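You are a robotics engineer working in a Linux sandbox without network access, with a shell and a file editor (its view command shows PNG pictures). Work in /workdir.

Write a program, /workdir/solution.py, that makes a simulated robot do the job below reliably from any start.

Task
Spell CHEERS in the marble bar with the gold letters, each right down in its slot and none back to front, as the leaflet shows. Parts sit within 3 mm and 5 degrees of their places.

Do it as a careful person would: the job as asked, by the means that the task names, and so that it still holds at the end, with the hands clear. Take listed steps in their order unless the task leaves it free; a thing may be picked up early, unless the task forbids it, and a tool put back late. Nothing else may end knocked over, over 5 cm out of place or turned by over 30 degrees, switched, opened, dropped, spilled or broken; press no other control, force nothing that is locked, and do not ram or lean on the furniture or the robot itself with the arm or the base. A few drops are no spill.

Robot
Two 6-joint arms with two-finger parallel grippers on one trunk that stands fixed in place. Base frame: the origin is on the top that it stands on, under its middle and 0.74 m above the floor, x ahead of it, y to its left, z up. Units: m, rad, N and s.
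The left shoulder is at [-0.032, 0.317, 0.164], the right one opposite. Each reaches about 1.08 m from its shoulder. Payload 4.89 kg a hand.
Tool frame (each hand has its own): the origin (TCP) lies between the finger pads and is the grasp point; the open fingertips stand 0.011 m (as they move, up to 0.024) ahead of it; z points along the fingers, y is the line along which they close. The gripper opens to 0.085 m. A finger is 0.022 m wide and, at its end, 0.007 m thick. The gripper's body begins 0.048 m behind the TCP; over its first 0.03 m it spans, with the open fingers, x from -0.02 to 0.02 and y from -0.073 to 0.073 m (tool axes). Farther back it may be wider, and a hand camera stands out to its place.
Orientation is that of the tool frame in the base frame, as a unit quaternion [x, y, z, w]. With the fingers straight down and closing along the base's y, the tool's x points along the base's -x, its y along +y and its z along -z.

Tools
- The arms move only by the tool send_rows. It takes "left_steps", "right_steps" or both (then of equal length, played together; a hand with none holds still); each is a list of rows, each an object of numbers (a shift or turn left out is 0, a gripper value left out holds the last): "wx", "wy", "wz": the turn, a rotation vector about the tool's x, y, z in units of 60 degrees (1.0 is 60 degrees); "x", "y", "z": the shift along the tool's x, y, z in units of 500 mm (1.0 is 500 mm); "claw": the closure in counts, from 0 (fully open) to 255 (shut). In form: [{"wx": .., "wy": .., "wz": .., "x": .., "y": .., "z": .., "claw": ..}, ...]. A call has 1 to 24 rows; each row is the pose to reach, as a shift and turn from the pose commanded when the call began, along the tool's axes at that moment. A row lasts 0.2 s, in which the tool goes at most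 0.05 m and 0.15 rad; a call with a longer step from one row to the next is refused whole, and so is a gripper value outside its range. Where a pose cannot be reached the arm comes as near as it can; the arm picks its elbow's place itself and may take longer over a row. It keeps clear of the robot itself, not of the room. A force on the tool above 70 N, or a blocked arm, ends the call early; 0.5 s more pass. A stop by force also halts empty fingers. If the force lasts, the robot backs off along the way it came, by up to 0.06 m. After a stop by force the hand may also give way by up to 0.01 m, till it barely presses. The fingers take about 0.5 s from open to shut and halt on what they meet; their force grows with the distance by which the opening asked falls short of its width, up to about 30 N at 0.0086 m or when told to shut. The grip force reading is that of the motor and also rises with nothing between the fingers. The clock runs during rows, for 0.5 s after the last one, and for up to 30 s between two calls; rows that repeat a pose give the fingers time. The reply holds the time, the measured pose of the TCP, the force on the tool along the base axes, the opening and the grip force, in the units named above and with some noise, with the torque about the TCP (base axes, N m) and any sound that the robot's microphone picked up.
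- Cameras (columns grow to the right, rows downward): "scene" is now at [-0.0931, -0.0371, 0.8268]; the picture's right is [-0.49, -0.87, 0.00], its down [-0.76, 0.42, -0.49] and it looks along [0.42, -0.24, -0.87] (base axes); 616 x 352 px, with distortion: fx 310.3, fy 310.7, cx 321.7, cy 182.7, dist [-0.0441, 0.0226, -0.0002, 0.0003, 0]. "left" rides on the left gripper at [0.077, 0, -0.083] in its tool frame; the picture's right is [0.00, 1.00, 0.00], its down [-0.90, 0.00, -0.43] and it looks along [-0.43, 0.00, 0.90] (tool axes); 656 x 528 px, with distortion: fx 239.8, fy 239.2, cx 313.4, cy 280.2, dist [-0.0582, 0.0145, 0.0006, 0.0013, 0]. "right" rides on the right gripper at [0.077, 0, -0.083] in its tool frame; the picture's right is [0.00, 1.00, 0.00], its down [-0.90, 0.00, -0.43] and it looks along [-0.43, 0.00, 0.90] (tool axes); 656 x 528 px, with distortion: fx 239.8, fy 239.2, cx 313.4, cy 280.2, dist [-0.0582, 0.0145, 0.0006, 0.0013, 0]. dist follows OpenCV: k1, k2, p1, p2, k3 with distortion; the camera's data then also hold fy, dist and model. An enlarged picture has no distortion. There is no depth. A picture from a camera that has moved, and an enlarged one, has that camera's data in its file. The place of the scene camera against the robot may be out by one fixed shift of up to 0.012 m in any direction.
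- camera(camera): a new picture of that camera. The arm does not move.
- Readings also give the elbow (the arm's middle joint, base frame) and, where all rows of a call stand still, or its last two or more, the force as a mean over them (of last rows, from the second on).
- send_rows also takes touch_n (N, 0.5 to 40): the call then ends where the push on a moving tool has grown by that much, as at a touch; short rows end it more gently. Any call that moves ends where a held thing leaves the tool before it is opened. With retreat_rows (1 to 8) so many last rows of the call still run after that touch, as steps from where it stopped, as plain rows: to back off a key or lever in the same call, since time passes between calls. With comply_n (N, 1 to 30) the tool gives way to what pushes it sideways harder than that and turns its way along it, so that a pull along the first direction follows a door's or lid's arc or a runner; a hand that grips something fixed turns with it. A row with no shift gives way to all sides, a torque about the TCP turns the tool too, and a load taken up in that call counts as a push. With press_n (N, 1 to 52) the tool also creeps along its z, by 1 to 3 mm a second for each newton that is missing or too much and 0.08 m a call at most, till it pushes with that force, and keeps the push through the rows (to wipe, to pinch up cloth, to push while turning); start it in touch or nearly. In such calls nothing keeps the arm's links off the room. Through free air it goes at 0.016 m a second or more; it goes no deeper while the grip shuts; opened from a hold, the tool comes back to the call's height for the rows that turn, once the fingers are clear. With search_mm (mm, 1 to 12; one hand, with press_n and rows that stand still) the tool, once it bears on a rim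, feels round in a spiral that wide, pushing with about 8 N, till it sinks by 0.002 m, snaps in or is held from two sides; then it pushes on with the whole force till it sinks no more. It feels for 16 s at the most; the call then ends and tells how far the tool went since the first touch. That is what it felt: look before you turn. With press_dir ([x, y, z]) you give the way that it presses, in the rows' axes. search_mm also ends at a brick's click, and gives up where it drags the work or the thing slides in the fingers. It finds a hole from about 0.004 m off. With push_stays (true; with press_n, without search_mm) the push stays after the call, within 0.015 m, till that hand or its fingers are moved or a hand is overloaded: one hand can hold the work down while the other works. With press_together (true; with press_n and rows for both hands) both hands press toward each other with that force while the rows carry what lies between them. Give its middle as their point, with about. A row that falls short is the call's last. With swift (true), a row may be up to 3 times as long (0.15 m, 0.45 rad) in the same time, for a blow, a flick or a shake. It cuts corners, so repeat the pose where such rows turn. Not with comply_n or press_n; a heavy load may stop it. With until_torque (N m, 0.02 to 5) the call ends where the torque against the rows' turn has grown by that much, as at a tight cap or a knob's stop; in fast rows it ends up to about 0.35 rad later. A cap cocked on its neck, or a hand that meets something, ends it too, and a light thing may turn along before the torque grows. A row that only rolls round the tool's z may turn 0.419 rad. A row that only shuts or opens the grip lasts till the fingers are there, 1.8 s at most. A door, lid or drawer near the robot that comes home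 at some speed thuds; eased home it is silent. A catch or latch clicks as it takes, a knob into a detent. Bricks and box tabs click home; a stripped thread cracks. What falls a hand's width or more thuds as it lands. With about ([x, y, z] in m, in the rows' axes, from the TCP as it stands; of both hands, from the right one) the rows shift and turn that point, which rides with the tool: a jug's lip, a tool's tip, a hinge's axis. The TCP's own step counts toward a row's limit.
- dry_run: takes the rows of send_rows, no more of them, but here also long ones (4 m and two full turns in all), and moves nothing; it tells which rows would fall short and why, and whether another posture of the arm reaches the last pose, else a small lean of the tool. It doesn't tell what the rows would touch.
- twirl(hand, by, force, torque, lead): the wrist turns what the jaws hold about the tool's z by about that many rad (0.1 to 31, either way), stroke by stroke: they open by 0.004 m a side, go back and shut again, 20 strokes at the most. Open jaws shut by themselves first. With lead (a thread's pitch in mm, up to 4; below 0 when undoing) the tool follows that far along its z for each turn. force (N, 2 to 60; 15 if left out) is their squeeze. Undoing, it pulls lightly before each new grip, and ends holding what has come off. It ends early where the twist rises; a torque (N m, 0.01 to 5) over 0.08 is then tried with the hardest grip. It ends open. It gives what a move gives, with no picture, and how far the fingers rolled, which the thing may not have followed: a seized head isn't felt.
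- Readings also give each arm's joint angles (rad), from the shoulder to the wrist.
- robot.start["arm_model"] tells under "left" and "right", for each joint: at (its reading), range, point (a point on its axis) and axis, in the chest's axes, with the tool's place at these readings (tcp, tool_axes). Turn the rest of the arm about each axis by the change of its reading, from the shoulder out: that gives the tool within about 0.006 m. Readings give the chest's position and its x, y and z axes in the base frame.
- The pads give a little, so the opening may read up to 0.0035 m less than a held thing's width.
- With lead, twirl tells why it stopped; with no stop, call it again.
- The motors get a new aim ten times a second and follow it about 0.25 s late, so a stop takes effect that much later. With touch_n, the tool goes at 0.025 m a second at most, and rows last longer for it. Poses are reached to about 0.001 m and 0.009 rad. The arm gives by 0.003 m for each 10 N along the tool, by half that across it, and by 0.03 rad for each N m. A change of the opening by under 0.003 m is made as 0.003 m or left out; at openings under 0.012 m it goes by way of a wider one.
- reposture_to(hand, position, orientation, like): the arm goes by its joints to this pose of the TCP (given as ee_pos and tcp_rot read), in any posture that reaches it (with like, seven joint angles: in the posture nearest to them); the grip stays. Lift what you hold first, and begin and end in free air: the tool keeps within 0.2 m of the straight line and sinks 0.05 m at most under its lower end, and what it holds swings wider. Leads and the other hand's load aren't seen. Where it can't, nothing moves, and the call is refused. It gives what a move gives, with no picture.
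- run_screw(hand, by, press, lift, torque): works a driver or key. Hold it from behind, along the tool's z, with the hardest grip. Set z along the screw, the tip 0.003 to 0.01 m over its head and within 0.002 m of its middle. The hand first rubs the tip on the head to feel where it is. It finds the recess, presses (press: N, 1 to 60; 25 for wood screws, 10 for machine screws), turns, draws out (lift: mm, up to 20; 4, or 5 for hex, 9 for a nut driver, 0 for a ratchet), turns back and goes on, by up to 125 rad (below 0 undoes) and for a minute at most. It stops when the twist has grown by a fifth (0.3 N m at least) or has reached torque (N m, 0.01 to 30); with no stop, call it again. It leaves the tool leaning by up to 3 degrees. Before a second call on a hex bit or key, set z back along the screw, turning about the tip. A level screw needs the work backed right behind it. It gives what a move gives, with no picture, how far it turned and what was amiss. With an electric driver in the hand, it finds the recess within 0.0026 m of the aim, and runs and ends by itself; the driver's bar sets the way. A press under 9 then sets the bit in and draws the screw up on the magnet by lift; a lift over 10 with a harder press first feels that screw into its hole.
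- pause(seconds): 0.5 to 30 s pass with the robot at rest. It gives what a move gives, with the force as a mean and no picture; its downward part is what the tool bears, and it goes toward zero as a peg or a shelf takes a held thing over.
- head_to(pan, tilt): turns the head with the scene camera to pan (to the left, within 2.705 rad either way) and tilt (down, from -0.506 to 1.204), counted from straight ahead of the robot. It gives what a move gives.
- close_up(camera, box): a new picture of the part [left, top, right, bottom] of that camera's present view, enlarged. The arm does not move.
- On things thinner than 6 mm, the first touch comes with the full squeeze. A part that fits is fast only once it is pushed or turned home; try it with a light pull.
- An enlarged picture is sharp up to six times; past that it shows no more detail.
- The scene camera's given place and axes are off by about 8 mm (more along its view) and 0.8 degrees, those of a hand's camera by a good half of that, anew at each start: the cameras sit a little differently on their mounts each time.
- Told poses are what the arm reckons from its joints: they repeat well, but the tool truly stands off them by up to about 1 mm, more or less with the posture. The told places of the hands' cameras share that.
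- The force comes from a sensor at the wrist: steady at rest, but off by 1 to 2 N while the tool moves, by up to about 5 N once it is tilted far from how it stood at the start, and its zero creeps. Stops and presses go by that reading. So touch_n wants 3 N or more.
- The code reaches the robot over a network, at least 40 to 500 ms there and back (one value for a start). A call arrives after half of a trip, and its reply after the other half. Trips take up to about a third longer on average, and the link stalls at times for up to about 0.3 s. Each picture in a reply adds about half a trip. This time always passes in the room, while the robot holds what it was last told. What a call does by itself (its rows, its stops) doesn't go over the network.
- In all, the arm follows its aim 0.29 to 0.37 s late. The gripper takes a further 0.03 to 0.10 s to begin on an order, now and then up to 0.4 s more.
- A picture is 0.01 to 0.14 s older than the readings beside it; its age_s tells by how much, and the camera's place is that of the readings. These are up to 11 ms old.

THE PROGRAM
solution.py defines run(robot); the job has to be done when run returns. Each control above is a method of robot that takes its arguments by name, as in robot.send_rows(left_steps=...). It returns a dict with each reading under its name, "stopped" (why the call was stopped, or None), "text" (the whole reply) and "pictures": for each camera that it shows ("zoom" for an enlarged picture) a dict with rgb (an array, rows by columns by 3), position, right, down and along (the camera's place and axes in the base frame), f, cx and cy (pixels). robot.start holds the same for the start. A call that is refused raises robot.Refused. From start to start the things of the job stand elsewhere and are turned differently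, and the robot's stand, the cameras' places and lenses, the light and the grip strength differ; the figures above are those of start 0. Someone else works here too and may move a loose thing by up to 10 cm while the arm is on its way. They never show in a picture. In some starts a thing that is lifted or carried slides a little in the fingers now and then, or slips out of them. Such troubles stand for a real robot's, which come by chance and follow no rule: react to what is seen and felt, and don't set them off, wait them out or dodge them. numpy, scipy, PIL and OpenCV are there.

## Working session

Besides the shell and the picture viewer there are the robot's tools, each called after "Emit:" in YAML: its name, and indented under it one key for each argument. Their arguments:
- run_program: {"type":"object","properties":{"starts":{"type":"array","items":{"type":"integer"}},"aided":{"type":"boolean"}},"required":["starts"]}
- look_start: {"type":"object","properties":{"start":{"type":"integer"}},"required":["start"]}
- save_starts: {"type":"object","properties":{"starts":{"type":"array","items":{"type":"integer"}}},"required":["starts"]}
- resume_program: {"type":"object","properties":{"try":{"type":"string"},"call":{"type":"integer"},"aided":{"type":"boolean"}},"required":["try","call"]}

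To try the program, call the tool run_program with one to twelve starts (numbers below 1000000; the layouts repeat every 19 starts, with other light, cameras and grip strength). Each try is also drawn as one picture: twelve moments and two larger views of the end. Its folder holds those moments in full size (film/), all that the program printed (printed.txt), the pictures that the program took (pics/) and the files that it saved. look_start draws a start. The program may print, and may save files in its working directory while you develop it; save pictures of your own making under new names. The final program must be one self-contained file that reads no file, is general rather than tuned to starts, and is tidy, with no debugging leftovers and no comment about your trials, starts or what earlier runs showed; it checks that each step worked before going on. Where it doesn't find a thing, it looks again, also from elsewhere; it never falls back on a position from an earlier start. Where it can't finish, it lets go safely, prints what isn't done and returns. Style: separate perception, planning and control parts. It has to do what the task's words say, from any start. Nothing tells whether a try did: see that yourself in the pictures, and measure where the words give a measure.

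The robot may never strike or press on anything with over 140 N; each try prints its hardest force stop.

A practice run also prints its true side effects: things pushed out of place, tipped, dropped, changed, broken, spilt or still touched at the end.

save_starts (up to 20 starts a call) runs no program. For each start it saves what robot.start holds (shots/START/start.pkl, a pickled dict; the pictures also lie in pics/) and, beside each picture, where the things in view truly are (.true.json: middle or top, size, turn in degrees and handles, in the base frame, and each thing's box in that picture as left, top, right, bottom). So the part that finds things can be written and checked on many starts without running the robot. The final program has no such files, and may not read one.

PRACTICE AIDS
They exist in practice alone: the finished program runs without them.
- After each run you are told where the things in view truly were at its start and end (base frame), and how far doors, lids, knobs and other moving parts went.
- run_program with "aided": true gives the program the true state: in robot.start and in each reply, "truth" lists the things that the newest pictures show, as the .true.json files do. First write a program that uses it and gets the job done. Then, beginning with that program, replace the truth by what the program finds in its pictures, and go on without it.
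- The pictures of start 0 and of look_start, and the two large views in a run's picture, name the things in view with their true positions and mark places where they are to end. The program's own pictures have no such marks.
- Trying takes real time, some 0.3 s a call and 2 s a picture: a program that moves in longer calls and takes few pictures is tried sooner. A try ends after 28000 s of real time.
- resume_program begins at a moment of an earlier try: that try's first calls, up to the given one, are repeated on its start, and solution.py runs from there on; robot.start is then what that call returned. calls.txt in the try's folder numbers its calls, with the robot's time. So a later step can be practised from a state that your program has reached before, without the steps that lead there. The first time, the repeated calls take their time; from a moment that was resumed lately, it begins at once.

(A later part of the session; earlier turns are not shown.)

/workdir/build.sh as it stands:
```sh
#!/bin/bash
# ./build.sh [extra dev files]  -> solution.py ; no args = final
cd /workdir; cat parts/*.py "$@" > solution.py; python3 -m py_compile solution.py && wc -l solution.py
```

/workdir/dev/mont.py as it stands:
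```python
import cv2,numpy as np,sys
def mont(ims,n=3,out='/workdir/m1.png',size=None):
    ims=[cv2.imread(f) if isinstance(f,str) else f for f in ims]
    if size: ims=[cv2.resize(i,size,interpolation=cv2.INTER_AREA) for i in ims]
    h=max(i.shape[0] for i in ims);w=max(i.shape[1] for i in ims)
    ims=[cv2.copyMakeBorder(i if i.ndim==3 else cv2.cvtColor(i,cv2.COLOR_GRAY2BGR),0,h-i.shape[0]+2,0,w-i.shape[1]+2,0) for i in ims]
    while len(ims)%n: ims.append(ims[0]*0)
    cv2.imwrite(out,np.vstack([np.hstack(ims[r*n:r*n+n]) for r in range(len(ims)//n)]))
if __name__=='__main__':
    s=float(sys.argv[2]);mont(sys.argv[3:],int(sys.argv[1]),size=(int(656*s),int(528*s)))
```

```bash
cd /workdir && cat parts/40_control.py; cat dev/wrap.py dev/lib.py dev/ed.py
```

```text
# ======================================================================
# Control
# ======================================================================

FREE, CARRYING, GENTLE = (0.04, 0.13), (0.025, 0.1), (0.008, 0.04)  # The most that a row shifts and turns.
PARKING = {"left": 0.0, "right": -2.75}  # The way that an idle arm faces.
READY = 0.036  # The fingers' opening beside a letter.


class Dropped(Trouble):
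    """The held letter has left the fingers."""


class Link:
    """The robot, and its latest readings."""

    def __init__(self, robot):
        self.robot = robot
        self.readings = dict(robot.start)

    def call(self, name, **arguments):
        try:
            reply = getattr(self.robot, name)(**arguments)
        except self.robot.Refused as refusal:
            raise Trouble(f"the robot refused {name}: {refusal}") from refusal
        self.readings.update(reply)
        return reply


class Arm:
    """One arm with its gripper and its camera."""

    def __init__(self, link, side):
        start = link.robot.start
        self.link, self.side = link, side
        chest = pose(np.array(start["chest axes"]).T, start["chest position"])
        self.chain = Chain(start["arm_model"][side], chest, PARKING[side])
        self.partner = None
        self.camera = Camera(start["pictures"][side])
        self.letter = None  # What it holds,
        self.hold = None    # and that letter's pose in the tool's frame.

    def reading(self, name):
        return np.array(self.link.readings[f"{self.side}_{name}"], float)

    @property
    def tool(self):
        return pose(Rotation.from_quat(self.reading("tcp_rot")).as_matrix(), self.reading("ee_pos"))

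    @property
    def joints(self):
        return self.reading("joint angles")[self.chain.used]

    @property
    def opening(self):
        return float(self.reading("gripper_width"))

    @property
    def load(self):
        return None if self.letter is None else apply(self.hold, self.letter.shape.skin)

    def _rows(self, poses):
        tool, vector, rows = self.tool, np.zeros(3), []
        for place in poses:
            short = rotation_between(tool, place)
            long = short * (1 - 2 * np.pi / max(np.linalg.norm(short), 1e-9))
            vector = min(short, long, key=lambda way: np.linalg.norm(way - vector))
            row = np.r_[apply(inverse(tool), place[:3, 3]) / 0.5, vector / (np.pi / 3)]
            rows.append(dict(zip(("x", "y", "z", "wx", "wy", "wz"), map(float, row))))
        return rows

    def _send(self, rows, **options):
        """Send rows; returns why they were stopped, if they were."""
        stopped = self.link.call("send_rows", **{f"{self.side}_steps": rows}, **options)["stopped"]
        if self.letter is not None:
            self.letter.pose = self.tool @ self.hold
            if self.opening < THICKNESS / 2 or "left the tool" in (stopped or ""):
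                name, self.letter = self.letter.shape.name, None
                raise Dropped(f"the letter {name} slipped out of the fingers")
        return stopped

    def _play(self, waypoints, pace, **options):
        steps = steps_along(self.tool, waypoints, *pace) + waypoints[-1:]
        for first in range(0, len(steps), 24):
            stopped = self._send(self._rows(steps[first:first + 24]), **options)
            if stopped:
                return stopped
        return None

    def move(self, waypoints, pace=None):
        stopped = self._play(waypoints, pace or (FREE if self.letter is None else CARRYING))
        if stopped or gap(self.tool, waypoints[-1])[0] > 0.01:
            raise Trouble(f"the {self.side} arm did not get there: {stopped or 'out of reach'}")

    def settle(self, goal):
        """Go to a near pose, and take out what the arm misses it by."""
        for _ in range(3):
            distance, angle = gap(self.tool, goal)
            if distance < 0.0003 and angle < 0.004:
                return
            self.move([goal], (0.015, 0.06))

    def feel(self, goal, force):
        """Go slowly towards a pose; returns whether the hand met something on the way."""
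        return self._play([goal], (0.005, 0.04), touch_n=force) is not None

    def press(self, direction, force, **options):
        """Push along a direction in the base frame."""
        along = [float(part) for part in self.tool[:3, :3].T @ direction]
        self._send([{"x": 0.0}] * 8, press_n=force, press_dir=along, **options)

    def open_to(self, opening):
        self.letter = None
        self._send([{"claw": round(np.interp(opening, (0, 0.018, 0.0356, 0.0525, WIDEST), (255, 200, 150, 100, 0)))}] * 2)

    def pinch(self, width):
        """Shut the fingers, and check that something of this width is between them."""
        self._send([{"claw": 255}] * 3)
        if abs(self.opening - width) > 0.004:
            raise Trouble(f"the fingers shut to {self.opening:.3f} m instead of {width:.3f} m")

    def travel(self, room, goal):
        """Go to a pose by a way that is clear, and that the robot allows; returns whether there was one."""
        ways = routes(room, self.chain, self.tool, self.joints, goal, self.opening, self.load)
        for waypoints in itertools.islice(ways, 4):
            verdict = self.link.call("dry_run", **{f"{self.side}_steps": self._rows(waypoints)})["text"]
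            if "fall short" not in verdict:
                self.move(waypoints)
                return True
            if "no clear posture" in verdict:
                break
        return False

    def go(self, room, goal):
        if not self.travel(room, goal):
            raise Trouble(f"the {self.side} arm has no clear way")

    def _view(self, picture):
        view = View(picture, self.camera)
        view.discount(np.vstack([self.chain.limbs(self.joints)[:25], self.partner.chain.limbs(self.partner.joints),
                                 self.chain.column(), self.partner.chain.column()]), LIMB_RADIUS + 0.015)
        return view

    def look(self):
        return self._view(self.link.call("camera", camera=self.side)["pictures"][self.side])

    def look_closely(self, wide, points):
        """An enlarged picture of the part of a view that shows these points."""
        pixels = np.clip(wide.project(points), 0, wide.size)
        low, high = pixels.min(axis=0), pixels.max(axis=0)
        half = np.clip(((high - low) / wide.size).max() * 0.55, 1 / 12, 1 / 2) * wide.size
        middle = np.clip((low + high) / 2, half, wide.size - half)
        box = [int(value) for value in np.r_[middle - half, middle + half]]
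        return self._view(self.link.call("close_up", camera=self.side, box=box)["pictures"]["zoom"])


def letter_bounds(place, margin):
    half = np.array([FOOT_HALF, THICKNESS / 2]) + margin
    return apply(place, box_points((*-half, -TAB_LENGTH - margin), (*half, LETTER_HEIGHT + margin), 1.0))


class Job:
    """The steps of spelling the word."""

    def __init__(self, robot):
        link = Link(robot)
        self.arms = [Arm(link, side) for side in ("left", "right")]
        self.arms[0].partner, self.arms[1].partner = self.arms[::-1]
        self.scene = Scene([arm.chain for arm in self.arms])

    def room(self, **options):
        """The room as the working arm has to see it."""
        return self.scene.room(**{"without": self.arm.letter, **options})

    # ------------------------------------------------------------ the arms

    def park(self, arm):
        arm.go(self.scene.room(), arm.chain.parked)

    def use(self, arm):
        """Make this arm the working one, with the other out of its way."""
        if arm is not self.arm:
            self.park(self.arm)
            self.arm = arm
        if not arm.camera.calibrated:
            self.calibrate([])

    def look_from(self, viewpoints, points=None):
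        """A view from the first of these poses that the arm can go to and that shows the points, or None."""
        arm, room = self.arm, self.room()
        for goal in viewpoints:
            if (room.least_clearance(arm.chain, [goal], arm.opening, arm.load) > 0.012
                    and (points is None or room.in_sight(arm.chain, goal, points)) and arm.travel(room, goal)):
                return arm.look()
        return None

    # ---------------------------------------------------------- the survey

    def survey(self):
        """Find the bar and the row of letters from above, and calibrate the first camera."""
        scene = self.scene
        for arm in self.arms:
            arm.move([at_height(arm.tool, max(arm.tool[2, 3], HEADROOM + 0.05))])
        self.park(self.arms[1])
        views, row = [], None
        for x, y in ((0.33, -0.25), (0.17, -0.25), (0.25, 0.05), (0.25, -0.38), (0.45, 0.0), (0.45, -0.3)):
            views += filter(None, [self.look_from([viewpoint(np.array([x, y, 0]), HEADROOM + 0.13, 0)])])
            scene.bar, row = (find_bar(views, scene.free), find_row(views)) if views else (None, None)
            if scene.bar is not None and row is not None:
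                break
        else:
            raise Trouble("the bar or the letters could not be found")
        scene.row, scene.row_length = row
        views = self.calibrate(views)
        scene.row, scene.row_length = find_row(views) or row

    def calibrate(self, views):
        """Look at the slots from several sides to learn how the camera sits on the hand."""
        scene = self.scene
        for attempt in range(3):
            if attempt or not views:
                views = [self.locate_bar()]
            targets = [slot_pose(scene.bar, index)[:3, 3] for index in sorted(scene.free, key=lambda k: abs(k - 2.4))]
            for yaw, lean in ((1.4, 0.0), (0.0, 0.45), (-1.4, 0.0)):
                views += filter(None, [self.look_from(viewpoint(target, distance, yaw, lean)
                                                      for distance in (0.24, 0.3) for target in targets)])
            scene.bar, _ = fit_bar(views, scene.bar, scene.free, calibrate=True)
            if len(views) > 2 and all(max(fit_bar([view], scene.bar, scene.free)[1].values()) > 0.7 for view in views):
                self.arm.camera.calibrated = True
                return views
            self.arm.camera.mount_error = np.eye(4)
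        raise Trouble(f"the {self.arm.side} camera could not be calibrated")

    def track_bar(self, view, needed):
        """Refit the bar in a view; returns whether the needed slot is still where it was, or nearly."""
        bar, seen = fit_bar([view], self.scene.bar, self.scene.free)
        if seen[needed] < 0.5:
            return False
        self.set_bar(bar)
        return True

    def set_bar(self, bar):
        for letter in self.scene.spelt:
            letter.pose = bar @ inverse(self.scene.bar) @ letter.pose
        self.scene.bar = bar

    def locate_bar(self):
        """Find the bar afresh from above; returns the view that showed it."""
        scene = self.scene
        middle = (slot_pose(scene.bar, scene.free[0]) + slot_pose(scene.bar, scene.free[-1]))[:3, 3] / 2
        for offset in ((0.03, 0, 0), (0.1, 0.1, 0), (0, -0.1, 0), (0.12, -0.1, 0), (0, 0.12, 0)):
            view = self.look_from(viewpoint(middle + offset, distance, yaw)
                                  for distance in (0.32, 0.4) for yaw in (0, 0.8, -0.8))
            bar = view and find_bar([view], scene.free)
            if bar is not None:
                self.set_bar(bar)
                return view
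        raise Trouble("the bar could not be found")

    def read_rack(self):
        """Look at the faces of the letters in the rack, and tell which is which."""
        scene = self.scene
        views = []
        for arm, shares in zip(self.arms, ((-0.33, 0, 0.33), (0.36, 0.15, -0.2))):
            self.use(arm)
            for share in shares:
                part = scene.row @ shift(x=share * scene.row_length)
                points = apply(part, box_points((-0.1, 0, 0), (0.1, 0, LETTER_HEIGHT), 0.1))
                wide = self.look_from(face_viewpoints(part), points)
                if wide is not None:
                    views += [wide, arm.look_closely(wide, points)]
            read = [recognise(views, place) for place in letter_places(views, scene.row, scene.row_length)] if views else []
            names = [letter.shape.name for letter, share, lead in read if share > 0.6 and lead > 0.04]
            if all(names.count(name) >= WORD.count(name) for name in WORD):
                scene.letters = [letter for letter, _, _ in read]
                return
        raise Trouble("not all of the word's letters were seen in the rack")

    # ------------------------------------------------------------- the bar

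    def fetch_bar(self):
        """Slide the bar to where the hands reach all of its free slots."""
        for _ in range(5):
            if bar_lies_well(self.scene):
                return
            self.drag_bar()
            self.locate_bar()

    def drag_bar(self):
        """Pinch the wall between a slot and the bar's side, and draw the bar along the table."""
        scene, wall = self.scene, (BAR_SIZE[1] - SLOT_SIZE[1]) / 2
        room = scene.room(with_bar=False)
        for arm, (grip, poses) in itertools.product(self.arms_in_turn(), bar_drags(scene)):
            path = [poses[0] @ shift(z=0.06) @ grip] + [place @ grip for place in poses]
            if room.least_clearance(arm.chain, path, wall + 0.006, enough=0.003) > 0.003:
                break
        else:
            raise Trouble("the bar cannot be slid from where it lies")
        index = np.argmin(np.abs(SLOT_PLACES - grip[0, 3]))
        self.use(arm)
        arm.open_to(wall + 0.005)
        arm.go(self.room(), scene.bar @ shift(z=0.06) @ grip)
        if not self.track_bar(arm.look(), index):
            return
        arm.settle(scene.bar @ shift(z=0.012) @ grip)
        arm.feel(scene.bar @ grip, 6)
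        if arm.tool[2, 3] < (scene.bar @ grip)[2, 3] + 0.0025:
            arm.pinch(wall)
            arm.move([place @ inverse(poses[0]) @ arm.tool for place in poses[1:]], GENTLE)
            self.set_bar(poses[-1])
            arm.open_to(wall + 0.005)
        arm.move([shift(z=0.06) @ arm.tool], GENTLE)

    def arms_in_turn(self):
        return sorted(self.arms, key=lambda arm: arm is not self.arm)

    # --------------------------------------------------------- the letters

    def choose_grip(self, letter, place):
        """An arm and a grip that serve both to take the letter and to put it at the place."""
        room = self.scene.room(without=letter)
        for grip, arm in itertools.product(face_grips(letter.shape), self.arms_in_turn()):
            if all(room.least_clearance(arm.chain, [shift(z=rise) @ end @ grip for rise in (0, 0.03, 0.06)], READY,
                                        enough=0.003) > 0.003 for end in (letter.pose, place)):
                return arm, grip
        raise Trouble(f"no hand can bring the letter {letter.shape.name} to its slot")

    def take(self, letter, grip):
        """Pinch a standing letter by its faces and draw it out of its socket."""
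        arm, floor = self.arm, letter.pose[2, 3]
        arm.open_to(READY)
        arm.go(self.room(), letter.pose @ grip @ shift(z=-0.065))
        views = [arm.look()]
        letter.pose = fit_letter(views, letter.shape, letter.pose, (0.0007, 0.003, 0.0003, 0.005, 0.003, 0.01), floor)
        if overlap(views, letter.shape, letter.pose, floor)[1] < 0.6:
            raise Trouble(f"the letter {letter.shape.name} is not where it was")
        goal = letter.pose @ grip
        arm.settle(goal @ shift(z=-0.05))
        if arm.feel(goal, 6):
            raise Trouble(f"the fingers met something beside the letter {letter.shape.name}")
        arm.settle(goal)
        arm.pinch(THICKNESS)
        arm.letter, arm.hold = letter, inverse(arm.tool) @ letter.pose
        arm.move([letter.pose @ shift(z=0.024) @ inverse(arm.hold)], GENTLE)
        arm.move([shift(z=0.02) @ arm.tool])

    def bring(self, index):
        """Carry the letter to beside its slot, and measure both there."""
        arm, scene = self.arm, self.scene
        letter = arm.letter
        arm.travel(self.room(), shift(*-0.055 * scene.row[:3, 1]) @ arm.tool)
        for _ in range(3):
            beside = [slot_pose(scene.bar, index) @ shift(y=y, z=z) @ inverse(arm.hold)
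                      for y, z in ((0.052, 0.04), (-0.052, 0.04), (0.04, 0.11))]
            if not any(arm.travel(self.room(), goal) for goal in beside):
                raise Trouble("there is no clear way to the slot")
            wide = arm.look()
            if self.track_bar(wide, index):
                break
            self.locate_bar()
        else:
            raise Trouble("the slot could not be seen")
        close = arm.look_closely(wide, letter_bounds(letter.pose, 0.012))
        arm.hold, share = find_in_hand(close, letter.shape, arm.tool, arm.hold)
        letter.pose = arm.tool @ arm.hold

    def insert(self, place):
        """Lower the held letter into the socket at this place; returns whether it went right down."""
        arm = self.arm

        def over(height):
            return place @ shift(z=height) @ inverse(arm.hold)

        def height():
            return apply(inverse(place), arm.letter.pose[:3, 3])[2]

        arm.go(self.room(), over(TAB_LENGTH + 0.012))
        arm.settle(over(TAB_LENGTH + 0.005))
        arm.feel(over(-0.004), 5)
        if height() > TAB_LENGTH / 2:
            arm.press(-UP, 10, search_mm=4)
        elif height() > 0.001:
            arm.press(-UP, 10, comply_n=3)
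        if height() < TAB_LENGTH / 2:
            return True
        arm.move([shift(z=0.025) @ arm.tool], GENTLE)
        return False

    def let_go(self):
        arm = self.arm
        arm.open_to(READY)
        arm.move([arm.tool @ shift(z=-0.07)], (0.015, 0.06))

    def sits_well(self, letter, index):
        """Look at a letter in the bar from above and from the side, and measure how it sits."""
        arm, scene = self.arm, self.scene
        views = []
        above = arm.tool
        slot = slot_pose(scene.bar, index)
        for offset in (None, 0.11):
            wide = arm.look() if offset is None else self.look_from(
                shift(*(side * offset * slot[:3, 1] + rise * UP)) @ above for rise in (0.01, 0.06) for side in (1, -1))
            if wide is not None:
                views.append(arm.look_closely(wide, letter_bounds(letter.pose, 0.006)))
        letter.pose = fit_letter(views, letter.shape, letter.pose, (0.004,) * 3 + (0.05,) * 3, BAR_SIZE[2])
        distance, angle = gap(letter.pose, slot)
        return overlap(views, letter.shape, letter.pose, BAR_SIZE[2])[1] > 0.7 and distance < 0.0025 and angle < 0.06

    def set_letter(self, index):
        scene = self.scene
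        spare = [letter for letter in scene.letters if letter.shape.name == WORD[index] and letter not in scene.spelt]
        letter = min(spare, key=lambda letter: gap(letter.pose, slot_pose(scene.bar, index))[0])
        arm, grip = self.choose_grip(letter, slot_pose(scene.bar, index))
        self.use(arm)
        self.take(letter, grip)
        for _ in range(4):
            self.bring(index)
            if self.insert(slot_pose(scene.bar, index)):
                break
        self.let_go()
        self.sits_well(letter, index)
        scene.spelt.append(letter)

    def spell(self):
        self.survey()
        self.fetch_bar()
        self.read_rack()
        for index in range(len(WORD)):
            self.set_letter(index)
        self.park(self.arm)


def run(robot):
    try:
        Job(robot).spell()
    except Trouble as trouble:
        print(f"Not done: {trouble}")


# ---- DEV ONLY ----
import time as _t, traceback as _tb, pickle as _pk
_LOG=open('log.txt','w');_J=[]
np.set_printoptions(precision=4,suppress=True,linewidth=170)
def log(*a): print(*a,file=_LOG,flush=True)
def fmt(T):
    if isinstance(T,np.ndarray) and T.shape==(4,4): return '(%.1f %.1f %.1f | %.1f %.1f %.1f)'%(*T[:3,3]*1000,*Rotation.from_matrix(T[:3,:3]).as_euler('xyz',degrees=True))
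    if isinstance(T,Letter): return T.shape.name+fmt(T.pose)
    if isinstance(T,Shape): return T.name
    if isinstance(T,Arm): return T.side
    if isinstance(T,(tuple,list)): return '['+' '.join(map(fmt,T[:8]))+']'
    if isinstance(T,dict): return '{'+' '.join('%s:%s'%(k,fmt(v)) for k,v in T.items())+'}'
    if isinstance(T,(float,np.floating)): return '%.4g'%T
    if isinstance(T,(View,Room,Job,Scene)) or hasattr(T,'__next__'): return type(T).__name__[0]+str(getattr(T,'n',''))
    return str(T)[:120]
_D=[0];_N=[0]
def _trace(owner,name,after=None,args=True):
    f=owner[name] if isinstance(owner,dict) else getattr(owner,name,None)
    if f is None: return
    def g(*a,**k):
        _D[0]+=1;n=_N[0]
        try: r=f(*a,**k)
        except Exception as e: log('  '*_D[0]+'!!',name,'#%d'%_N[0],repr(e)[:150]);raise
        finally: _D[0]-=1
        log('  '*_D[0]+name,'#%d-%d'%(n,_N[0]),fmt(a) if args else '','->',fmt(r),after(a,r) if after else '');return r
    if isinstance(owner,dict): owner[name]=g
    else: setattr(owner,name,g)
def _truth(near=None):
    T=_J[0].arm.link.readings.get('truth') or []
    if near is not None: T=sorted([t for t in T if 'letter' in t['name']],key=lambda t:np.linalg.norm(t['centre']-near))[:1]
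    else: T=[t for t in T if 'marble' in t['name']]
    return ' '.join('TRUE %s %s %s'%(t['name'][0],t['centre'],{k:v for k,v in t.items() if k in('yaw','tilt','roll','pitch')}) for t in T)
def _lt(l):
    if l is None: return ''
    c=apply(l.pose,(0,0,.0305));return fmt(l)+' mid %s '%c+_truth(c)
_call=Link.call
def _c(self,name,**k):
    r=_call(self,name,**k);_N[0]+=1
    ex=[l[:150] for l in r['text'].split('\n') if not l.startswith(('left_','right_','chest','clock','head')) and 'allow a turn' not in l and 'every row is in reach' not in l and name not in('camera','close_up') and l.strip()]
    if ex: log('  '*_D[0]+'   @%d'%_N[0],name,{a:b for a,b in k.items() if 'steps' not in a},ex)
    return r
Link.call=_c
_vi=View.__init__
def _v(self,*a): _vi(self,*a);self.n=_N[0]
View.__init__=_v
_ji=Job.__init__
def _j(self,r): _ji(self,r);_J.append(self)
Job.__init__=_j
G=globals()
for _n in ('find_bar','find_row','recognise'): _trace(G,_n,args=False)
_trace(G,'find_in_hand')
_trace(Job,'calibrate',lambda a,r:fmt(a[0].arm.camera.mount_error)+fmt(a[0].scene.bar)+_truth(),False)
for _n in ('track_bar','locate_bar'): _trace(Job,_n,lambda a,r:fmt(a[0].scene.bar)+_truth())
for _n in ('park','drag_bar','choose_grip','set_letter','read_rack','survey','let_go'): _trace(Job,_n)
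for _n in ('take','bring','insert'): _trace(Job,_n,lambda a,r:_lt(a[0].arm.letter)+' F %s'%a[0].arm.reading('wrist_force'))
_trace(Job,'sits_well',lambda a,r:fmt(inverse(slot_pose(a[0].scene.bar,a[2]))@a[1].pose)+_lt(a[1]))
for _n in ('feel','press'): _trace(Arm,_n,lambda a,r:fmt(a[0].tool)+' F %s'%a[0].reading('wrist_force'))
_run=run
def run(robot):
    t=_t.time()
    try: _run(robot)
    except Exception: log(_tb.format_exc());print('CRASH',_tb.format_exc()[-400:])
    j=_J[0];log('real %.0f cpu %.0f clock %s'%(_t.time()-t,_t.process_time(),j.arm.link.readings['clock']))
    _pk.dump({a.side:(a.camera.cast,a.camera.mount_error) for a in j.arms},open('cams.pkl','wb'))
import sys,glob,json,time,pickle
sys.path[:0]=['/workdir/dev','/workdir']
for _f in sorted(glob.glob('/workdir/parts/*.py')): exec(compile(open(_f).read(),_f,'exec'))
from mont import mont
np.set_printoptions(precision=4,suppress=True,linewidth=170)
def pic(f):
    f=f.replace('.png','');p=json.load(open(f+'.json'));p['rgb']=cv2.imread(f+'.png')[:,:,::-1].copy();return p
def view(f,cam=None):
    p=pic(f);v=View(p,cam or Camera(p));v.rgb=p['rgb'];return v
def overlay(v,items,floor=-1,k=1):
    im=cv2.resize(v.rgb[:,:,::-1],None,fx=k,fy=k,interpolation=cv2.INTER_CUBIC)
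    for shape,place in items:
        m,low=silhouette(v,shape,place,floor,k)
        cv2.drawContours(im,cv2.findContours(m,cv2.RETR_LIST,cv2.CHAIN_APPROX_NONE)[0],-1,(255,0,0),1,offset=tuple(int(a) for a in low*k+(k-1)//2))
    return im
def fmt(T):
    return '(%.1f %.1f %.1f | %.1f %.1f %.1f)'%(*T[:3,3]*1000,*Rotation.from_matrix(T[:3,:3]).as_euler('xyz',degrees=True))
def sub(f,old,new):
    p='/workdir/parts/'+{'h':'00_head','s':'10_shapes','v':'20_perception','p':'30_planning','c':'40_control'}[f]+'.py';s=open(p).read()
    assert s.count(old)==1,(s.count(old),old[:80]);open(p,'w').write(s.replace(old,new))
def between(f,a,b,new):
    p='/workdir/parts/'+{'h':'00_head','s':'10_shapes','v':'20_perception','p':'30_planning','c':'40_control'}[f]+'.py';s=open(p).read()
    assert s.count(a)==1,(s.count(a),a);i=s.index(a);j=s.index(b,i+1) if b else len(s);open(p,'w').write(s[:i]+new+s[j:])
```

```bash
cd /workdir; ./build.sh dev/wrap.py; cat truth.py | head -40
```

```text
1392 solution.py
import json,pickle
def truth(i):
    th={}
    for c in ['scene','left','right']:
        for t in json.load(open(f'shots/{i}/pics/000_{c}.true.json'))['things']:
            th[(t['name'],tuple(t['centre']))]=t
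    return list(th.values())
if __name__=='__main__':
  for i in range(19):
    d=pickle.load(open(f'shots/{i}/start.pkl','rb'))
    print(i,'L',d['left_ee_pos'],'R',d['right_ee_pos'],d.get('head pan, tilt'),d['pictures']['scene']['position'])
    T=truth(i)
    L=sorted([t for t in T if 'letter' in t['name']],key=lambda t:-t['centre'][1])
    print('   ',' '.join(f"{t['name'][0]}({t['centre'][0]:.3f},{t['centre'][1]:.3f},{t['yaw']:.0f})" for t in L))
    for t in T:
        if 'letter' not in t['name']: print('   ',t['name'],t['centre'],t['yaw'],t['size'] if i==0 or t['name'] not in('marble bar','sign leaflet') else '')
```

Emit:
run_program:
  starts: [6,0,16,13]
  aided: true

```text
start 6: the program ran to its end; ended at 74 s after 49 calls; force stops 0; side effects: none; picture: runs/012_start6/film.png
truly, at the start (base frame, m): marble bar middle [0.177, -0.266, 0.014], turned -92.0 degrees; c-shaped letter middle [0.29, -0.48, 0.054], turned -90.0 degrees; h-shaped letter middle [0.29, -0.556, 0.055], turned -90.0 degrees; e-shaped letter middle [0.29, -0.024, 0.055], turned -90.0 degrees; e-shaped letter middle [0.29, -0.328, 0.055], turned 90.0 degrees; r-shaped letter middle [0.29, -0.176, 0.055], turned -90.0 degrees; s-shaped letter middle [0.29, -0.1, 0.054], turned 90.0 degrees; sign leaflet middle [0.526, -0.33, 0.133], turned -106.0 degrees; t-shaped letter middle [0.29, -0.252, 0.055], turned -90.0 degrees
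truly, at the end (base frame, m): marble bar middle [0.161, -0.089, 0.014], turned -86.0 degrees; c-shaped letter middle [0.29, -0.48, 0.054], turned -90.0 degrees; h-shaped letter middle [0.29, -0.556, 0.055], turned -90.0 degrees; e-shaped letter middle [0.29, -0.024, 0.055], turned -90.0 degrees; e-shaped letter middle [0.29, -0.328, 0.055], turned 90.0 degrees; r-shaped letter middle [0.29, -0.176, 0.055], turned -90.0 degrees; s-shaped letter middle [0.29, -0.1, 0.054], turned 90.0 degrees; o-shaped letter middle [0.29, -0.404, 0.054], turned -90.0 degrees; t-shaped letter middle [0.29, -0.252, 0.055], turned -90.0 degrees; sign leaflet middle [0.526, -0.33, 0.133], turned -106.0 degrees
Not done: no hand can bring the letter C to its slot

start 0: the program ran to its end; ended at 174 s after 115 calls; force stops 0; side effects: none; picture: runs/012_start0/film.png
truly, at the start (base frame, m): marble bar middle [0.196, -0.313, 0.014], turned -91.0 degrees; c-shaped letter middle [0.29, -0.48, 0.054], turned -90.0 degrees; h-shaped letter middle [0.29, -0.556, 0.055], turned -90.0 degrees; e-shaped letter middle [0.29, -0.024, 0.055], turned -90.0 degrees; e-shaped letter middle [0.29, -0.328, 0.055], turned 90.0 degrees; r-shaped letter middle [0.29, -0.176, 0.055], turned -90.0 degrees; s-shaped letter middle [0.29, -0.1, 0.054], turned 90.0 degrees; t-shaped letter middle [0.29, -0.252, 0.055], turned -90.0 degrees; flute bowl middle [0.24, 0.202, 0.076], turned -90.0 degrees; flute bowl middle [0.285, 0.274, 0.076], turned -90.0 degrees; sign leaflet middle [0.457, -0.411, 0.133], turned -93.0 degrees
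truly, at the end (base frame, m): marble bar middle [0.149, -0.087, 0.014], turned -89.0 degrees; c-shaped letter middle [0.147, 0.078, 0.058], turned -90.0 degrees; h-shaped letter middle [0.29, -0.556, 0.055], turned -90.0 degrees; e-shaped letter middle [0.29, -0.024, 0.055], turned -90.0 degrees; e-shaped letter middle [0.29, -0.328, 0.055], turned 90.0 degrees; r-shaped letter middle [0.29, -0.176, 0.055], turned -90.0 degrees; s-shaped letter middle [0.29, -0.1, 0.054], turned 90.0 degrees; flute bowl middle [0.24, 0.202, 0.076], turned -90.0 degrees; flute bowl middle [0.285, 0.274, 0.076], turned -90.0 degrees; flute bowl middle [0.195, 0.276, 0.076], turned -90.0 degrees; t-shaped letter middle [0.29, -0.252, 0.055], turned -90.0 degrees; flute leaflet middle [0.539, 0.47, 0.133], turned -90.0 degrees; serving board middle [0.225, 0.47, 0.009], turned -90.0 degrees
Not done: no hand can bring the letter H to its slot

start 16: the program ran to its end; ended at 93 s after 49 calls; force stops 1, the hardest at 70 N; side effects: none; picture: runs/012_start16/film.png
truly, at the start (base frame, m): marble bar middle [0.185, -0.313, 0.014], turned -89.0 degrees; c-shaped letter middle [0.29, -0.48, 0.054], turned -90.0 degrees; h-shaped letter middle [0.29, -0.556, 0.055], turned -90.0 degrees; e-shaped letter middle [0.29, -0.024, 0.055], turned -90.0 degrees; e-shaped letter middle [0.29, -0.328, 0.055], turned 90.0 degrees; r-shaped letter middle [0.29, -0.176, 0.055], turned -90.0 degrees; s-shaped letter middle [0.29, -0.1, 0.054], turned 90.0 degrees; t-shaped letter middle [0.29, -0.252, 0.055], turned -90.0 degrees; flute bowl middle [0.24, 0.202, 0.076], turned -90.0 degrees; flute bowl middle [0.285, 0.274, 0.076], turned -90.0 degrees
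truly, at the end (base frame, m): marble bar middle [0.162, -0.088, 0.014], turned -85.0 degrees; c-shaped letter middle [0.29, -0.48, 0.054], turned -90.0 degrees; h-shaped letter middle [0.29, -0.556, 0.055], turned -90.0 degrees; e-shaped letter middle [0.29, -0.024, 0.055], turned -90.0 degrees; e-shaped letter middle [0.29, -0.328, 0.055], turned 90.0 degrees; r-shaped letter middle [0.29, -0.176, 0.055], turned -90.0 degrees; s-shaped letter middle [0.29, -0.1, 0.054], turned 90.0 degrees; o-shaped letter middle [0.29, -0.404, 0.054], turned -90.0 degrees; t-shaped letter middle [0.29, -0.252, 0.055], turned -90.0 degrees
Not done: no hand can bring the letter C to its slot

start 13: the program ran to its end; ended at 94 s after 64 calls; force stops 0; side effects: none; picture: runs/012_start13/film.png
truly, at the start (base frame, m): marble bar middle [0.223, -0.279, 0.014], turned -89.0 degrees; c-shaped letter middle [0.29, -0.48, 0.054], turned -90.0 degrees; h-shaped letter middle [0.29, -0.556, 0.055], turned -90.0 degrees; e-shaped letter middle [0.29, -0.024, 0.055], turned -90.0 degrees; e-shaped letter middle [0.29, -0.328, 0.055], turned 90.0 degrees; r-shaped letter middle [0.29, -0.176, 0.055], turned -90.0 degrees; s-shaped letter middle [0.29, -0.1, 0.054], turned 90.0 degrees; o-shaped letter middle [0.29, -0.404, 0.054], turned -90.0 degrees; sign leaflet middle [0.569, -0.179, 0.133], turned -103.0 degrees; t-shaped letter middle [0.29, -0.252, 0.055], turned -90.0 degrees
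truly, at the end (base frame, m): marble bar middle [0.142, -0.087, 0.014], turned -87.0 degrees; c-shaped letter middle [0.29, -0.48, 0.054], turned -90.0 degrees; h-shaped letter middle [0.29, -0.556, 0.055], turned -90.0 degrees; e-shaped letter middle [0.29, -0.024, 0.055], turned -90.0 degrees; e-shaped letter middle [0.29, -0.328, 0.055], turned 90.0 degrees; r-shaped letter middle [0.29, -0.176, 0.055], turned -90.0 degrees; s-shaped letter middle [0.29, -0.1, 0.054], turned 90.0 degrees; o-shaped letter middle [0.29, -0.404, 0.054], turned -90.0 degrees; t-shaped letter middle [0.29, -0.252, 0.055], turned -90.0 degrees
Not done: no hand can bring the letter C to its slot
```

```bash
cd /workdir; for s in 6 0 16 13; do echo == $s; cut -c1-260 runs/012_start$s/log.txt; done
```

```text
== 6
  park #2-5 [J right] -> None 
  find_bar #8-8  -> (175.5 -265.0 28.0 | 0.0 0.0 -91.9) 
  find_row #8-8  -> None 
  find_bar #11-11  -> (175.5 -265.7 28.0 | 0.0 0.0 -91.9) 
  find_row #11-11  -> [(289.3 -293.0 24.0 | 0.0 0.0 -90.3) 0.594] 
  calibrate #11-20  -> [V8 V11 V14 V17 V20] (-2.5 -1.9 2.2 | -0.2 0.5 -0.1)(177.5 -265.8 28.0 | 0.0 0.0 -91.5)TRUE m [0.177, -0.266, 0.014] {'yaw': -92.0, 'tilt': 0}
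  find_row #20-20  -> [(290.0 -290.0 24.0 | 0.0 0.0 -90.0) 0.592] 
survey #0-20 [J] -> None 
  track_bar #25-25 [J V25 0] -> True (177.7 -266.0 28.0 | 0.0 0.0 -91.5)TRUE m [0.177, -0.266, 0.014] {'yaw': -92.0, 'tilt': 0}
  feel #28-29 [left (160.9 -100.4 43.8 | -180.0 0.0 -91.5) 6] -> False (161.5 -101.2 44.1 | -179.8 -0.4 -91.1) F [-0.8  0.   1.5]
drag_bar #20-34 [J] -> None 
  find_bar #37-37  -> (160.7 -89.3 28.0 | 0.0 0.0 -86.3) 
locate_bar #34-37 [J] -> V37 (160.7 -89.3 28.0 | 0.0 0.0 -86.3)TRUE m [0.161, -0.089, 0.014] {'yaw': -86.0, 'tilt': 0}
  recognise #49-49  -> [E(290.5 -23.8 24.3 | 0.2 0.1 -89.8) 0.9996 0.122] 
  recognise #49-49  -> [S(290.9 -99.9 23.9 | -0.1 -0.0 90.1) 1 0.1486] 
  recognise #49-49  -> [R(290.9 -176.0 24.1 | 0.3 -0.1 -90.1) 0.9981 0.1309] 
  recognise #49-49  -> [T(290.8 -252.1 23.8 | 0.2 0.0 -89.9) 0.9976 0.3997] 
  recognise #49-49  -> [E(291.2 -328.5 23.6 | -0.1 -0.0 90.2) 0.9976 0.1116] 
  recognise #49-49  -> [O(290.8 -404.5 23.8 | 0.1 -0.4 -91.9) 0.9913 0.1077] 
  recognise #49-49  -> [C(291.9 -481.7 22.6 | -0.3 0.1 -90.0) 0.9986 0.1995] 
  recognise #49-49  -> [H(292.1 -558.3 22.6 | -0.1 0.1 -90.3) 0.9988 0.1318] 
read_rack #37-49 [J] -> None 
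    !! choose_grip #49 Trouble('no hand can bring the letter C to its slot')
  !! set_letter #49 Trouble('no hand can bring the letter C to its slot')
real 70 cpu 6 clock 73.7
== 0
  park #2-5 [J right] -> None 
  find_bar #8-8  -> (190.6 -314.9 28.0 | 0.0 0.0 -91.2) 
  find_row #8-8  -> None 
  find_bar #11-11  -> (193.3 -314.9 28.0 | 0.0 0.0 -91.1) 
  find_row #11-11  -> [(286.6 -294.0 24.0 | 0.0 0.0 -89.8) 0.596] 
  calibrate #11-20  -> [V8 V11 V14 V17 V20] (-1.2 -1.5 6.0 | -0.2 0.3 0.1)(195.9 -313.3 28.0 | 0.0 0.0 -91.1)TRUE m [0.196, -0.313, 0.014] {'yaw': -91.0, 'tilt': 0}
  find_row #20-20  -> [(290.1 -290.0 24.0 | 0.0 0.0 -89.9) 0.592] 
survey #0-20 [J] -> None 
  track_bar #25-25 [J V25 0] -> True (196.4 -313.0 28.0 | 0.0 0.0 -91.1)TRUE m [0.196, -0.313, 0.014] {'yaw': -91.0, 'tilt': 0}
  feel #28-29 [left (178.3 -147.6 43.8 | -180.0 0.0 -91.1) 6] -> False (178.6 -147.4 44.1 | 180.0 0.2 -91.3) F [-0.2 -0.6  0.3]
drag_bar #20-35 [J] -> None 
  find_bar #38-38  -> (166.5 -88.0 28.0 | 0.0 0.0 -84.0) 
locate_bar #35-38 [J] -> V38 (166.5 -88.0 28.0 | 0.0 0.0 -84.0)TRUE m [0.166, -0.088, 0.014] {'yaw': -84.0, 'tilt': 0}
  track_bar #42-42 [J V42 5] -> True (166.5 -87.7 28.0 | 0.0 0.0 -84.1)TRUE m [0.166, -0.088, 0.014] {'yaw': -84.0, 'tilt': 0}
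  feel #45-46 [left (162.4 -254.0 43.8 | -180.0 0.0 95.9) 6] -> False (162.6 -254.4 44.2 | 180.0 0.0 96.0) F [ 0.2 -0.2  1.1]
drag_bar #38-50 [J] -> None 
  find_bar #53-53  -> (148.7 -86.8 28.0 | 0.0 0.0 -89.2) 
locate_bar #50-53 [J] -> V53 (148.7 -86.8 28.0 | 0.0 0.0 -89.2)TRUE m [0.149, -0.087, 0.014] {'yaw': -89.0, 'tilt': 0}
  recognise #65-65  -> [E(290.3 -23.7 24.5 | 0.2 -0.0 -89.7) 0.9984 0.1261] 
  recognise #65-65  -> [S(291.1 -99.6 23.9 | -0.0 0.0 90.3) 0.999 0.1409] 
  recognise #65-65  -> [R(291.3 -175.8 24.3 | 0.5 -0.2 -90.0) 0.9968 0.1251] 
  recognise #65-65  -> [T(291.3 -251.9 24.1 | 0.3 -0.1 -89.9) 0.9828 0.3821] 
  recognise #65-65  -> [E(292.0 -328.4 23.6 | -0.1 -0.0 90.5) 0.9991 0.1032] 
  recognise #65-65  -> [O(291.6 -404.6 24.1 | 0.2 -0.6 -92.0) 0.9938 0.1131] 
  recognise #65-65  -> [C(291.9 -481.1 23.7 | 0.0 -0.3 -89.9) 0.9992 0.1627] 
  recognise #65-65  -> [H(293.6 -559.0 22.4 | 0.0 0.1 -90.3) 0.9961 0.1041] 
read_rack #53-65 [J] -> None 
  choose_grip #65-65 [J C(291.9 -481.1 23.7 | 0.0 -0.3 -89.9) (146.4 78.1 28.0 | 0.0 0.0 -89.2)] -> [right (-12.0 0.0 56.0 | 180.0 0.0 -0.0)] 
  park #65-67 [J left] -> None 
      find_bar #71-71  -> (147.7 -91.7 28.0 | 0.0 0.0 -89.3) 
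    locate_bar #67-71 [J] -> V71 (147.7 -91.7 28.0 | 0.0 0.0 -89.3)TRUE m [0.149, -0.087, 0.014] {'yaw': -89.0, 'tilt': 0}
  calibrate #67-80  -> [V71 V74 V77 V80] (5.4 -0.2 -0.4 | -0.2 -0.3 0.3)(148.3 -87.3 28.0 | 0.0 0.0 -89.8)TRUE m [0.149, -0.087, 0.014] {'yaw': -89.0, 'tilt': 0}
    feel #88-89 [right (290.3 -467.9 79.6 | -179.9 -0.2 -90.4) 6] -> False (290.8 -468.5 79.8 | -179.8 -0.4 -90.6) F [-0.1  0.2  0.4]
  take #80-95 [J C(290.2 -479.8 67.6 | 0.1 -0.2 -90.4) (-12.0 0.0 56.0 | 180.0 0.0 -0.0)] -> None C(290.2 -479.8 67.6 | 0.1 -0.2 -90.4) mid [ 0.2901 -0.4797  0.0981] TRUE c [0.29, -0.48, 0.098] {'yaw': -90.0, 'tilt': 0} F [-0.9  0.4 -0.1]
       @96 dry_run {} ["right hand would fall short: row 2, 3 (row 2: the arm would meet the robot's body; short by 0.017 m and 0.0 rad; no clear posture reaches the last pos"]
    track_bar #100-100 [J V100 0] -> True (147.6 -87.2 28.0 | 0.0 0.0 -89.8)TRUE m [0.149, -0.087, 0.014] {'yaw': -89.0, 'tilt': 0}
    find_in_hand #101-101 [V101 C (200.4 90.3 124.5 | -179.9 0.1 -89.7) (12.4 0.3 56.3 | -179.8 0.1 0.2)] -> [(13.4 0.2 56.0 | -180.0 -0.1 0.5) 0.9526] 
  bring #95-101 [J 0] -> None C(200.4 77.0 68.5 | 0.1 0.2 -90.2) mid [0.2003 0.0769 0.099 ] TRUE c [0.201, 0.078, 0.099] {'yaw': -90.0, 'tilt': 0} F [-0.5 -0.4 -0.6]
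         @107 send_rows {'touch_n': 5} ["stopped in row 7 (right hand): the force on the tool changed by as much as was asked; the commanded pose now lies on the row's line, as far along as t"]
    feel #106-107 [right (147.0 91.3 80.0 | 180.0 -0.1 -89.3) 5] -> True (147.0 91.0 84.0 | 179.9 -0.4 -89.5) F [-0.2  0.4  1. ]
  insert #101-107 [J (147.0 77.8 28.0 | 0.0 0.0 -89.8)] -> True C(146.9 77.2 28.1 | -0.1 -0.3 -90.0) mid [0.1469 0.0774 0.0586] TRUE c [0.147, 0.079, 0.058] {'yaw': -90.0, 'tilt': 0} F [-0.2  0.4  1. ]
  let_go #107-109 [J] -> None 
  sits_well #109-115 [J C(146.9 78.7 27.8 | 0.1 0.3 -90.0) 0] -> True (-0.9 -0.1 -0.2 | 0.1 0.3 -0.2)C(146.9 78.7 27.8 | 0.1 0.3 -90.0) mid [0.1468 0.0786 0.0583] TRUE c [0.147, 0.078, 0.058] {'yaw': -90.0, 'tilt': 0}
set_letter #65-115 [J 0] -> None 
    !! choose_grip #115 Trouble('no hand can bring the letter H to its slot')
  !! set_letter #115 Trouble('no hand can bring the letter H to its slot')
real 167 cpu 8 clock 173.9
== 16
  park #2-5 [J right] -> None 
  find_bar #8-8  -> (189.9 -307.6 28.0 | 0.0 0.0 -88.6) 
  find_row #8-8  -> None 
  find_bar #11-11  -> (189.8 -307.5 28.0 | 0.0 0.0 -88.6) 
  find_row #11-11  -> [(294.0 -284.1 24.0 | 0.0 0.0 -90.0) 0.5882] 
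  calibrate #11-20  -> [V8 V11 V14 V17 V20] (-4.0 -4.2 -1.4 | 0.1 -0.2 0.0)(184.7 -312.5 28.0 | 0.0 0.0 -88.7)TRUE m [0.185, -0.313, 0.014] {'yaw': -89.0, 'tilt': 0}
  find_row #20-20  -> [(288.3 -288.6 24.0 | 0.0 0.0 -89.9) 0.5908] 
survey #0-20 [J] -> None 
  track_bar #25-25 [J V25 0] -> True (184.9 -312.6 28.0 | 0.0 0.0 -88.8)TRUE m [0.185, -0.313, 0.014] {'yaw': -89.0, 'tilt': 0}
  feel #28-29 [left (160.1 -148.1 43.8 | 180.0 0.0 -88.8) 6] -> False (160.1 -148.4 43.7 | 179.9 0.4 -89.0) F [-0.1  0.5  0.3]
     @33 send_rows {} ['stops so far: 1, the hardest at 70 N', 'stopped in row 2 (left hand): the force on the tool passed its limit at 70 N (the readings are from after the stop); the commanded pose is now the mea']
     @34 send_rows {} ['stops so far: 1, the hardest at 70 N']
drag_bar #20-34 [J] -> None 
     @36 send_rows {} ['stops so far: 1, the hardest at 70 N']
  find_bar #37-37  -> (160.8 -87.4 28.0 | 0.0 0.0 -85.3) 
locate_bar #34-37 [J] -> V37 (160.8 -87.4 28.0 | 0.0 0.0 -85.3)TRUE m [0.162, -0.088, 0.014] {'yaw': -85.0, 'tilt': 0}
     @39 send_rows {} ['stops so far: 1, the hardest at 70 N']
     @43 send_rows {} ['stops so far: 1, the hardest at 70 N']
     @47 send_rows {} ['stops so far: 1, the hardest at 70 N']
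  recognise #49-49  -> [E(290.3 -23.5 23.5 | -0.0 -0.2 -90.2) 0.9994 0.1165] 
  recognise #49-49  -> [S(290.4 -99.7 23.4 | 0.1 0.1 89.9) 1 0.1412] 
  recognise #49-49  -> [R(290.4 -176.0 24.1 | 0.4 -0.3 -90.1) 0.9964 0.1239] 
  recognise #49-49  -> [T(290.3 -251.8 24.2 | 0.5 -0.0 -89.7) 0.9954 0.3989] 
  recognise #49-49  -> [E(290.5 -328.0 24.2 | -0.3 0.1 90.2) 0.9945 0.1071] 
  recognise #49-49  -> [O(290.2 -404.2 24.5 | 0.1 -0.7 -91.7) 0.9941 0.1171] 
  recognise #49-49  -> [C(291.6 -481.5 23.1 | -0.1 -0.4 -90.2) 0.9978 0.1911] 
  recognise #49-49  -> [H(293.8 -560.4 21.3 | -0.1 -0.2 -90.9) 0.9964 0.1314] 
read_rack #37-49 [J] -> None 
    !! choose_grip #49 Trouble('no hand can bring the letter C to its slot')
  !! set_letter #49 Trouble('no hand can bring the letter C to its slot')
real 84 cpu 6 clock 91.6
== 13
  park #2-5 [J right] -> None 
  find_bar #8-8  -> (227.8 -281.9 28.0 | 0.0 0.0 -89.4) 
  find_row #8-8  -> None 
  find_bar #11-11  -> (227.8 -282.2 28.0 | 0.0 0.0 -89.4) 
  find_row #11-11  -> [(292.4 -296.7 24.0 | 0.0 0.0 -90.3) 0.5785] 
  calibrate #11-20  -> [V8 V11 V14 V17 V20] (2.2 -2.0 -7.9 | -0.3 0.5 -0.0)(223.2 -277.9 28.0 | 0.0 0.0 -89.1)TRUE m [0.223, -0.279, 0.014] {'yaw': -89.0, 'tilt': 0}
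  find_row #20-20  -> [(289.5 -275.0 24.0 | 0.0 0.0 -90.1) 0.562] 
survey #0-20 [J] -> None 
  track_bar #25-25 [J V25 1] -> True (223.1 -278.4 28.0 | 0.0 0.0 -89.1)TRUE m [0.223, -0.279, 0.014] {'yaw': -89.0, 'tilt': 0}
  feel #28-29 [left (200.3 -179.7 43.8 | -180.0 0.0 -89.1) 6] -> False (200.2 -179.7 44.1 | 179.7 0.2 -89.2) F [0.2 0.4 0.4]
drag_bar #20-34 [J] -> None 
  find_bar #37-37  -> (166.5 -85.7 28.0 | 0.0 0.0 -79.2) 
locate_bar #34-37 [J] -> V37 (166.5 -85.7 28.0 | 0.0 0.0 -79.2)TRUE m [0.167, -0.086, 0.014] {'yaw': -79.0, 'tilt': 0}
  track_bar #41-41 [J V41 5] -> True (166.9 -85.4 28.0 | 0.0 0.0 -79.2)TRUE m [0.167, -0.086, 0.014] {'yaw': -79.0, 'tilt': 0}
  feel #44-45 [left (176.8 -251.5 43.8 | 180.0 0.0 100.8) 6] -> False (177.1 -251.5 43.4 | 179.9 -0.1 100.9) F [-0.6  1.   0.1]
drag_bar #37-49 [J] -> None 
  find_bar #52-52  -> (141.8 -87.0 28.0 | 0.0 0.0 -86.9) 
locate_bar #49-52 [J] -> V52 (141.8 -87.0 28.0 | 0.0 0.0 -86.9)TRUE m [0.142, -0.087, 0.014] {'yaw': -87.0, 'tilt': 0}
  recognise #64-64  -> [E(291.3 -23.2 23.9 | 0.1 -0.1 -90.2) 0.9992 0.1257] 
  recognise #64-64  -> [S(291.2 -99.4 24.0 | -0.2 0.0 89.9) 0.9998 0.1492] 
  recognise #64-64  -> [R(291.3 -175.8 24.0 | 0.3 -0.3 -90.3) 0.9931 0.1309] 
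  recognise #64-64  -> [T(290.4 -251.2 24.9 | 0.5 0.1 -89.7) 0.9971 0.4172] 
  recognise #64-64  -> [E(290.8 -327.7 24.4 | -0.3 -0.0 90.2) 0.9944 0.0963] 
  recognise #64-64  -> [O(290.3 -403.7 24.7 | 0.2 -0.5 -91.7) 0.9882 0.1177] 
  recognise #64-64  -> [C(291.9 -480.8 23.2 | -0.1 -0.0 -90.2) 0.9996 0.2108] 
  recognise #64-64  -> [H(292.3 -557.7 23.0 | 0.1 -0.1 -90.5) 0.9987 0.1667] 
read_rack #52-64 [J] -> None 
    !! choose_grip #64 Trouble('no hand can bring the letter C to its slot')
  !! set_letter #64 Trouble('no hand can bring the letter C to its slot')
real 88 cpu 6 clock 93.8
```

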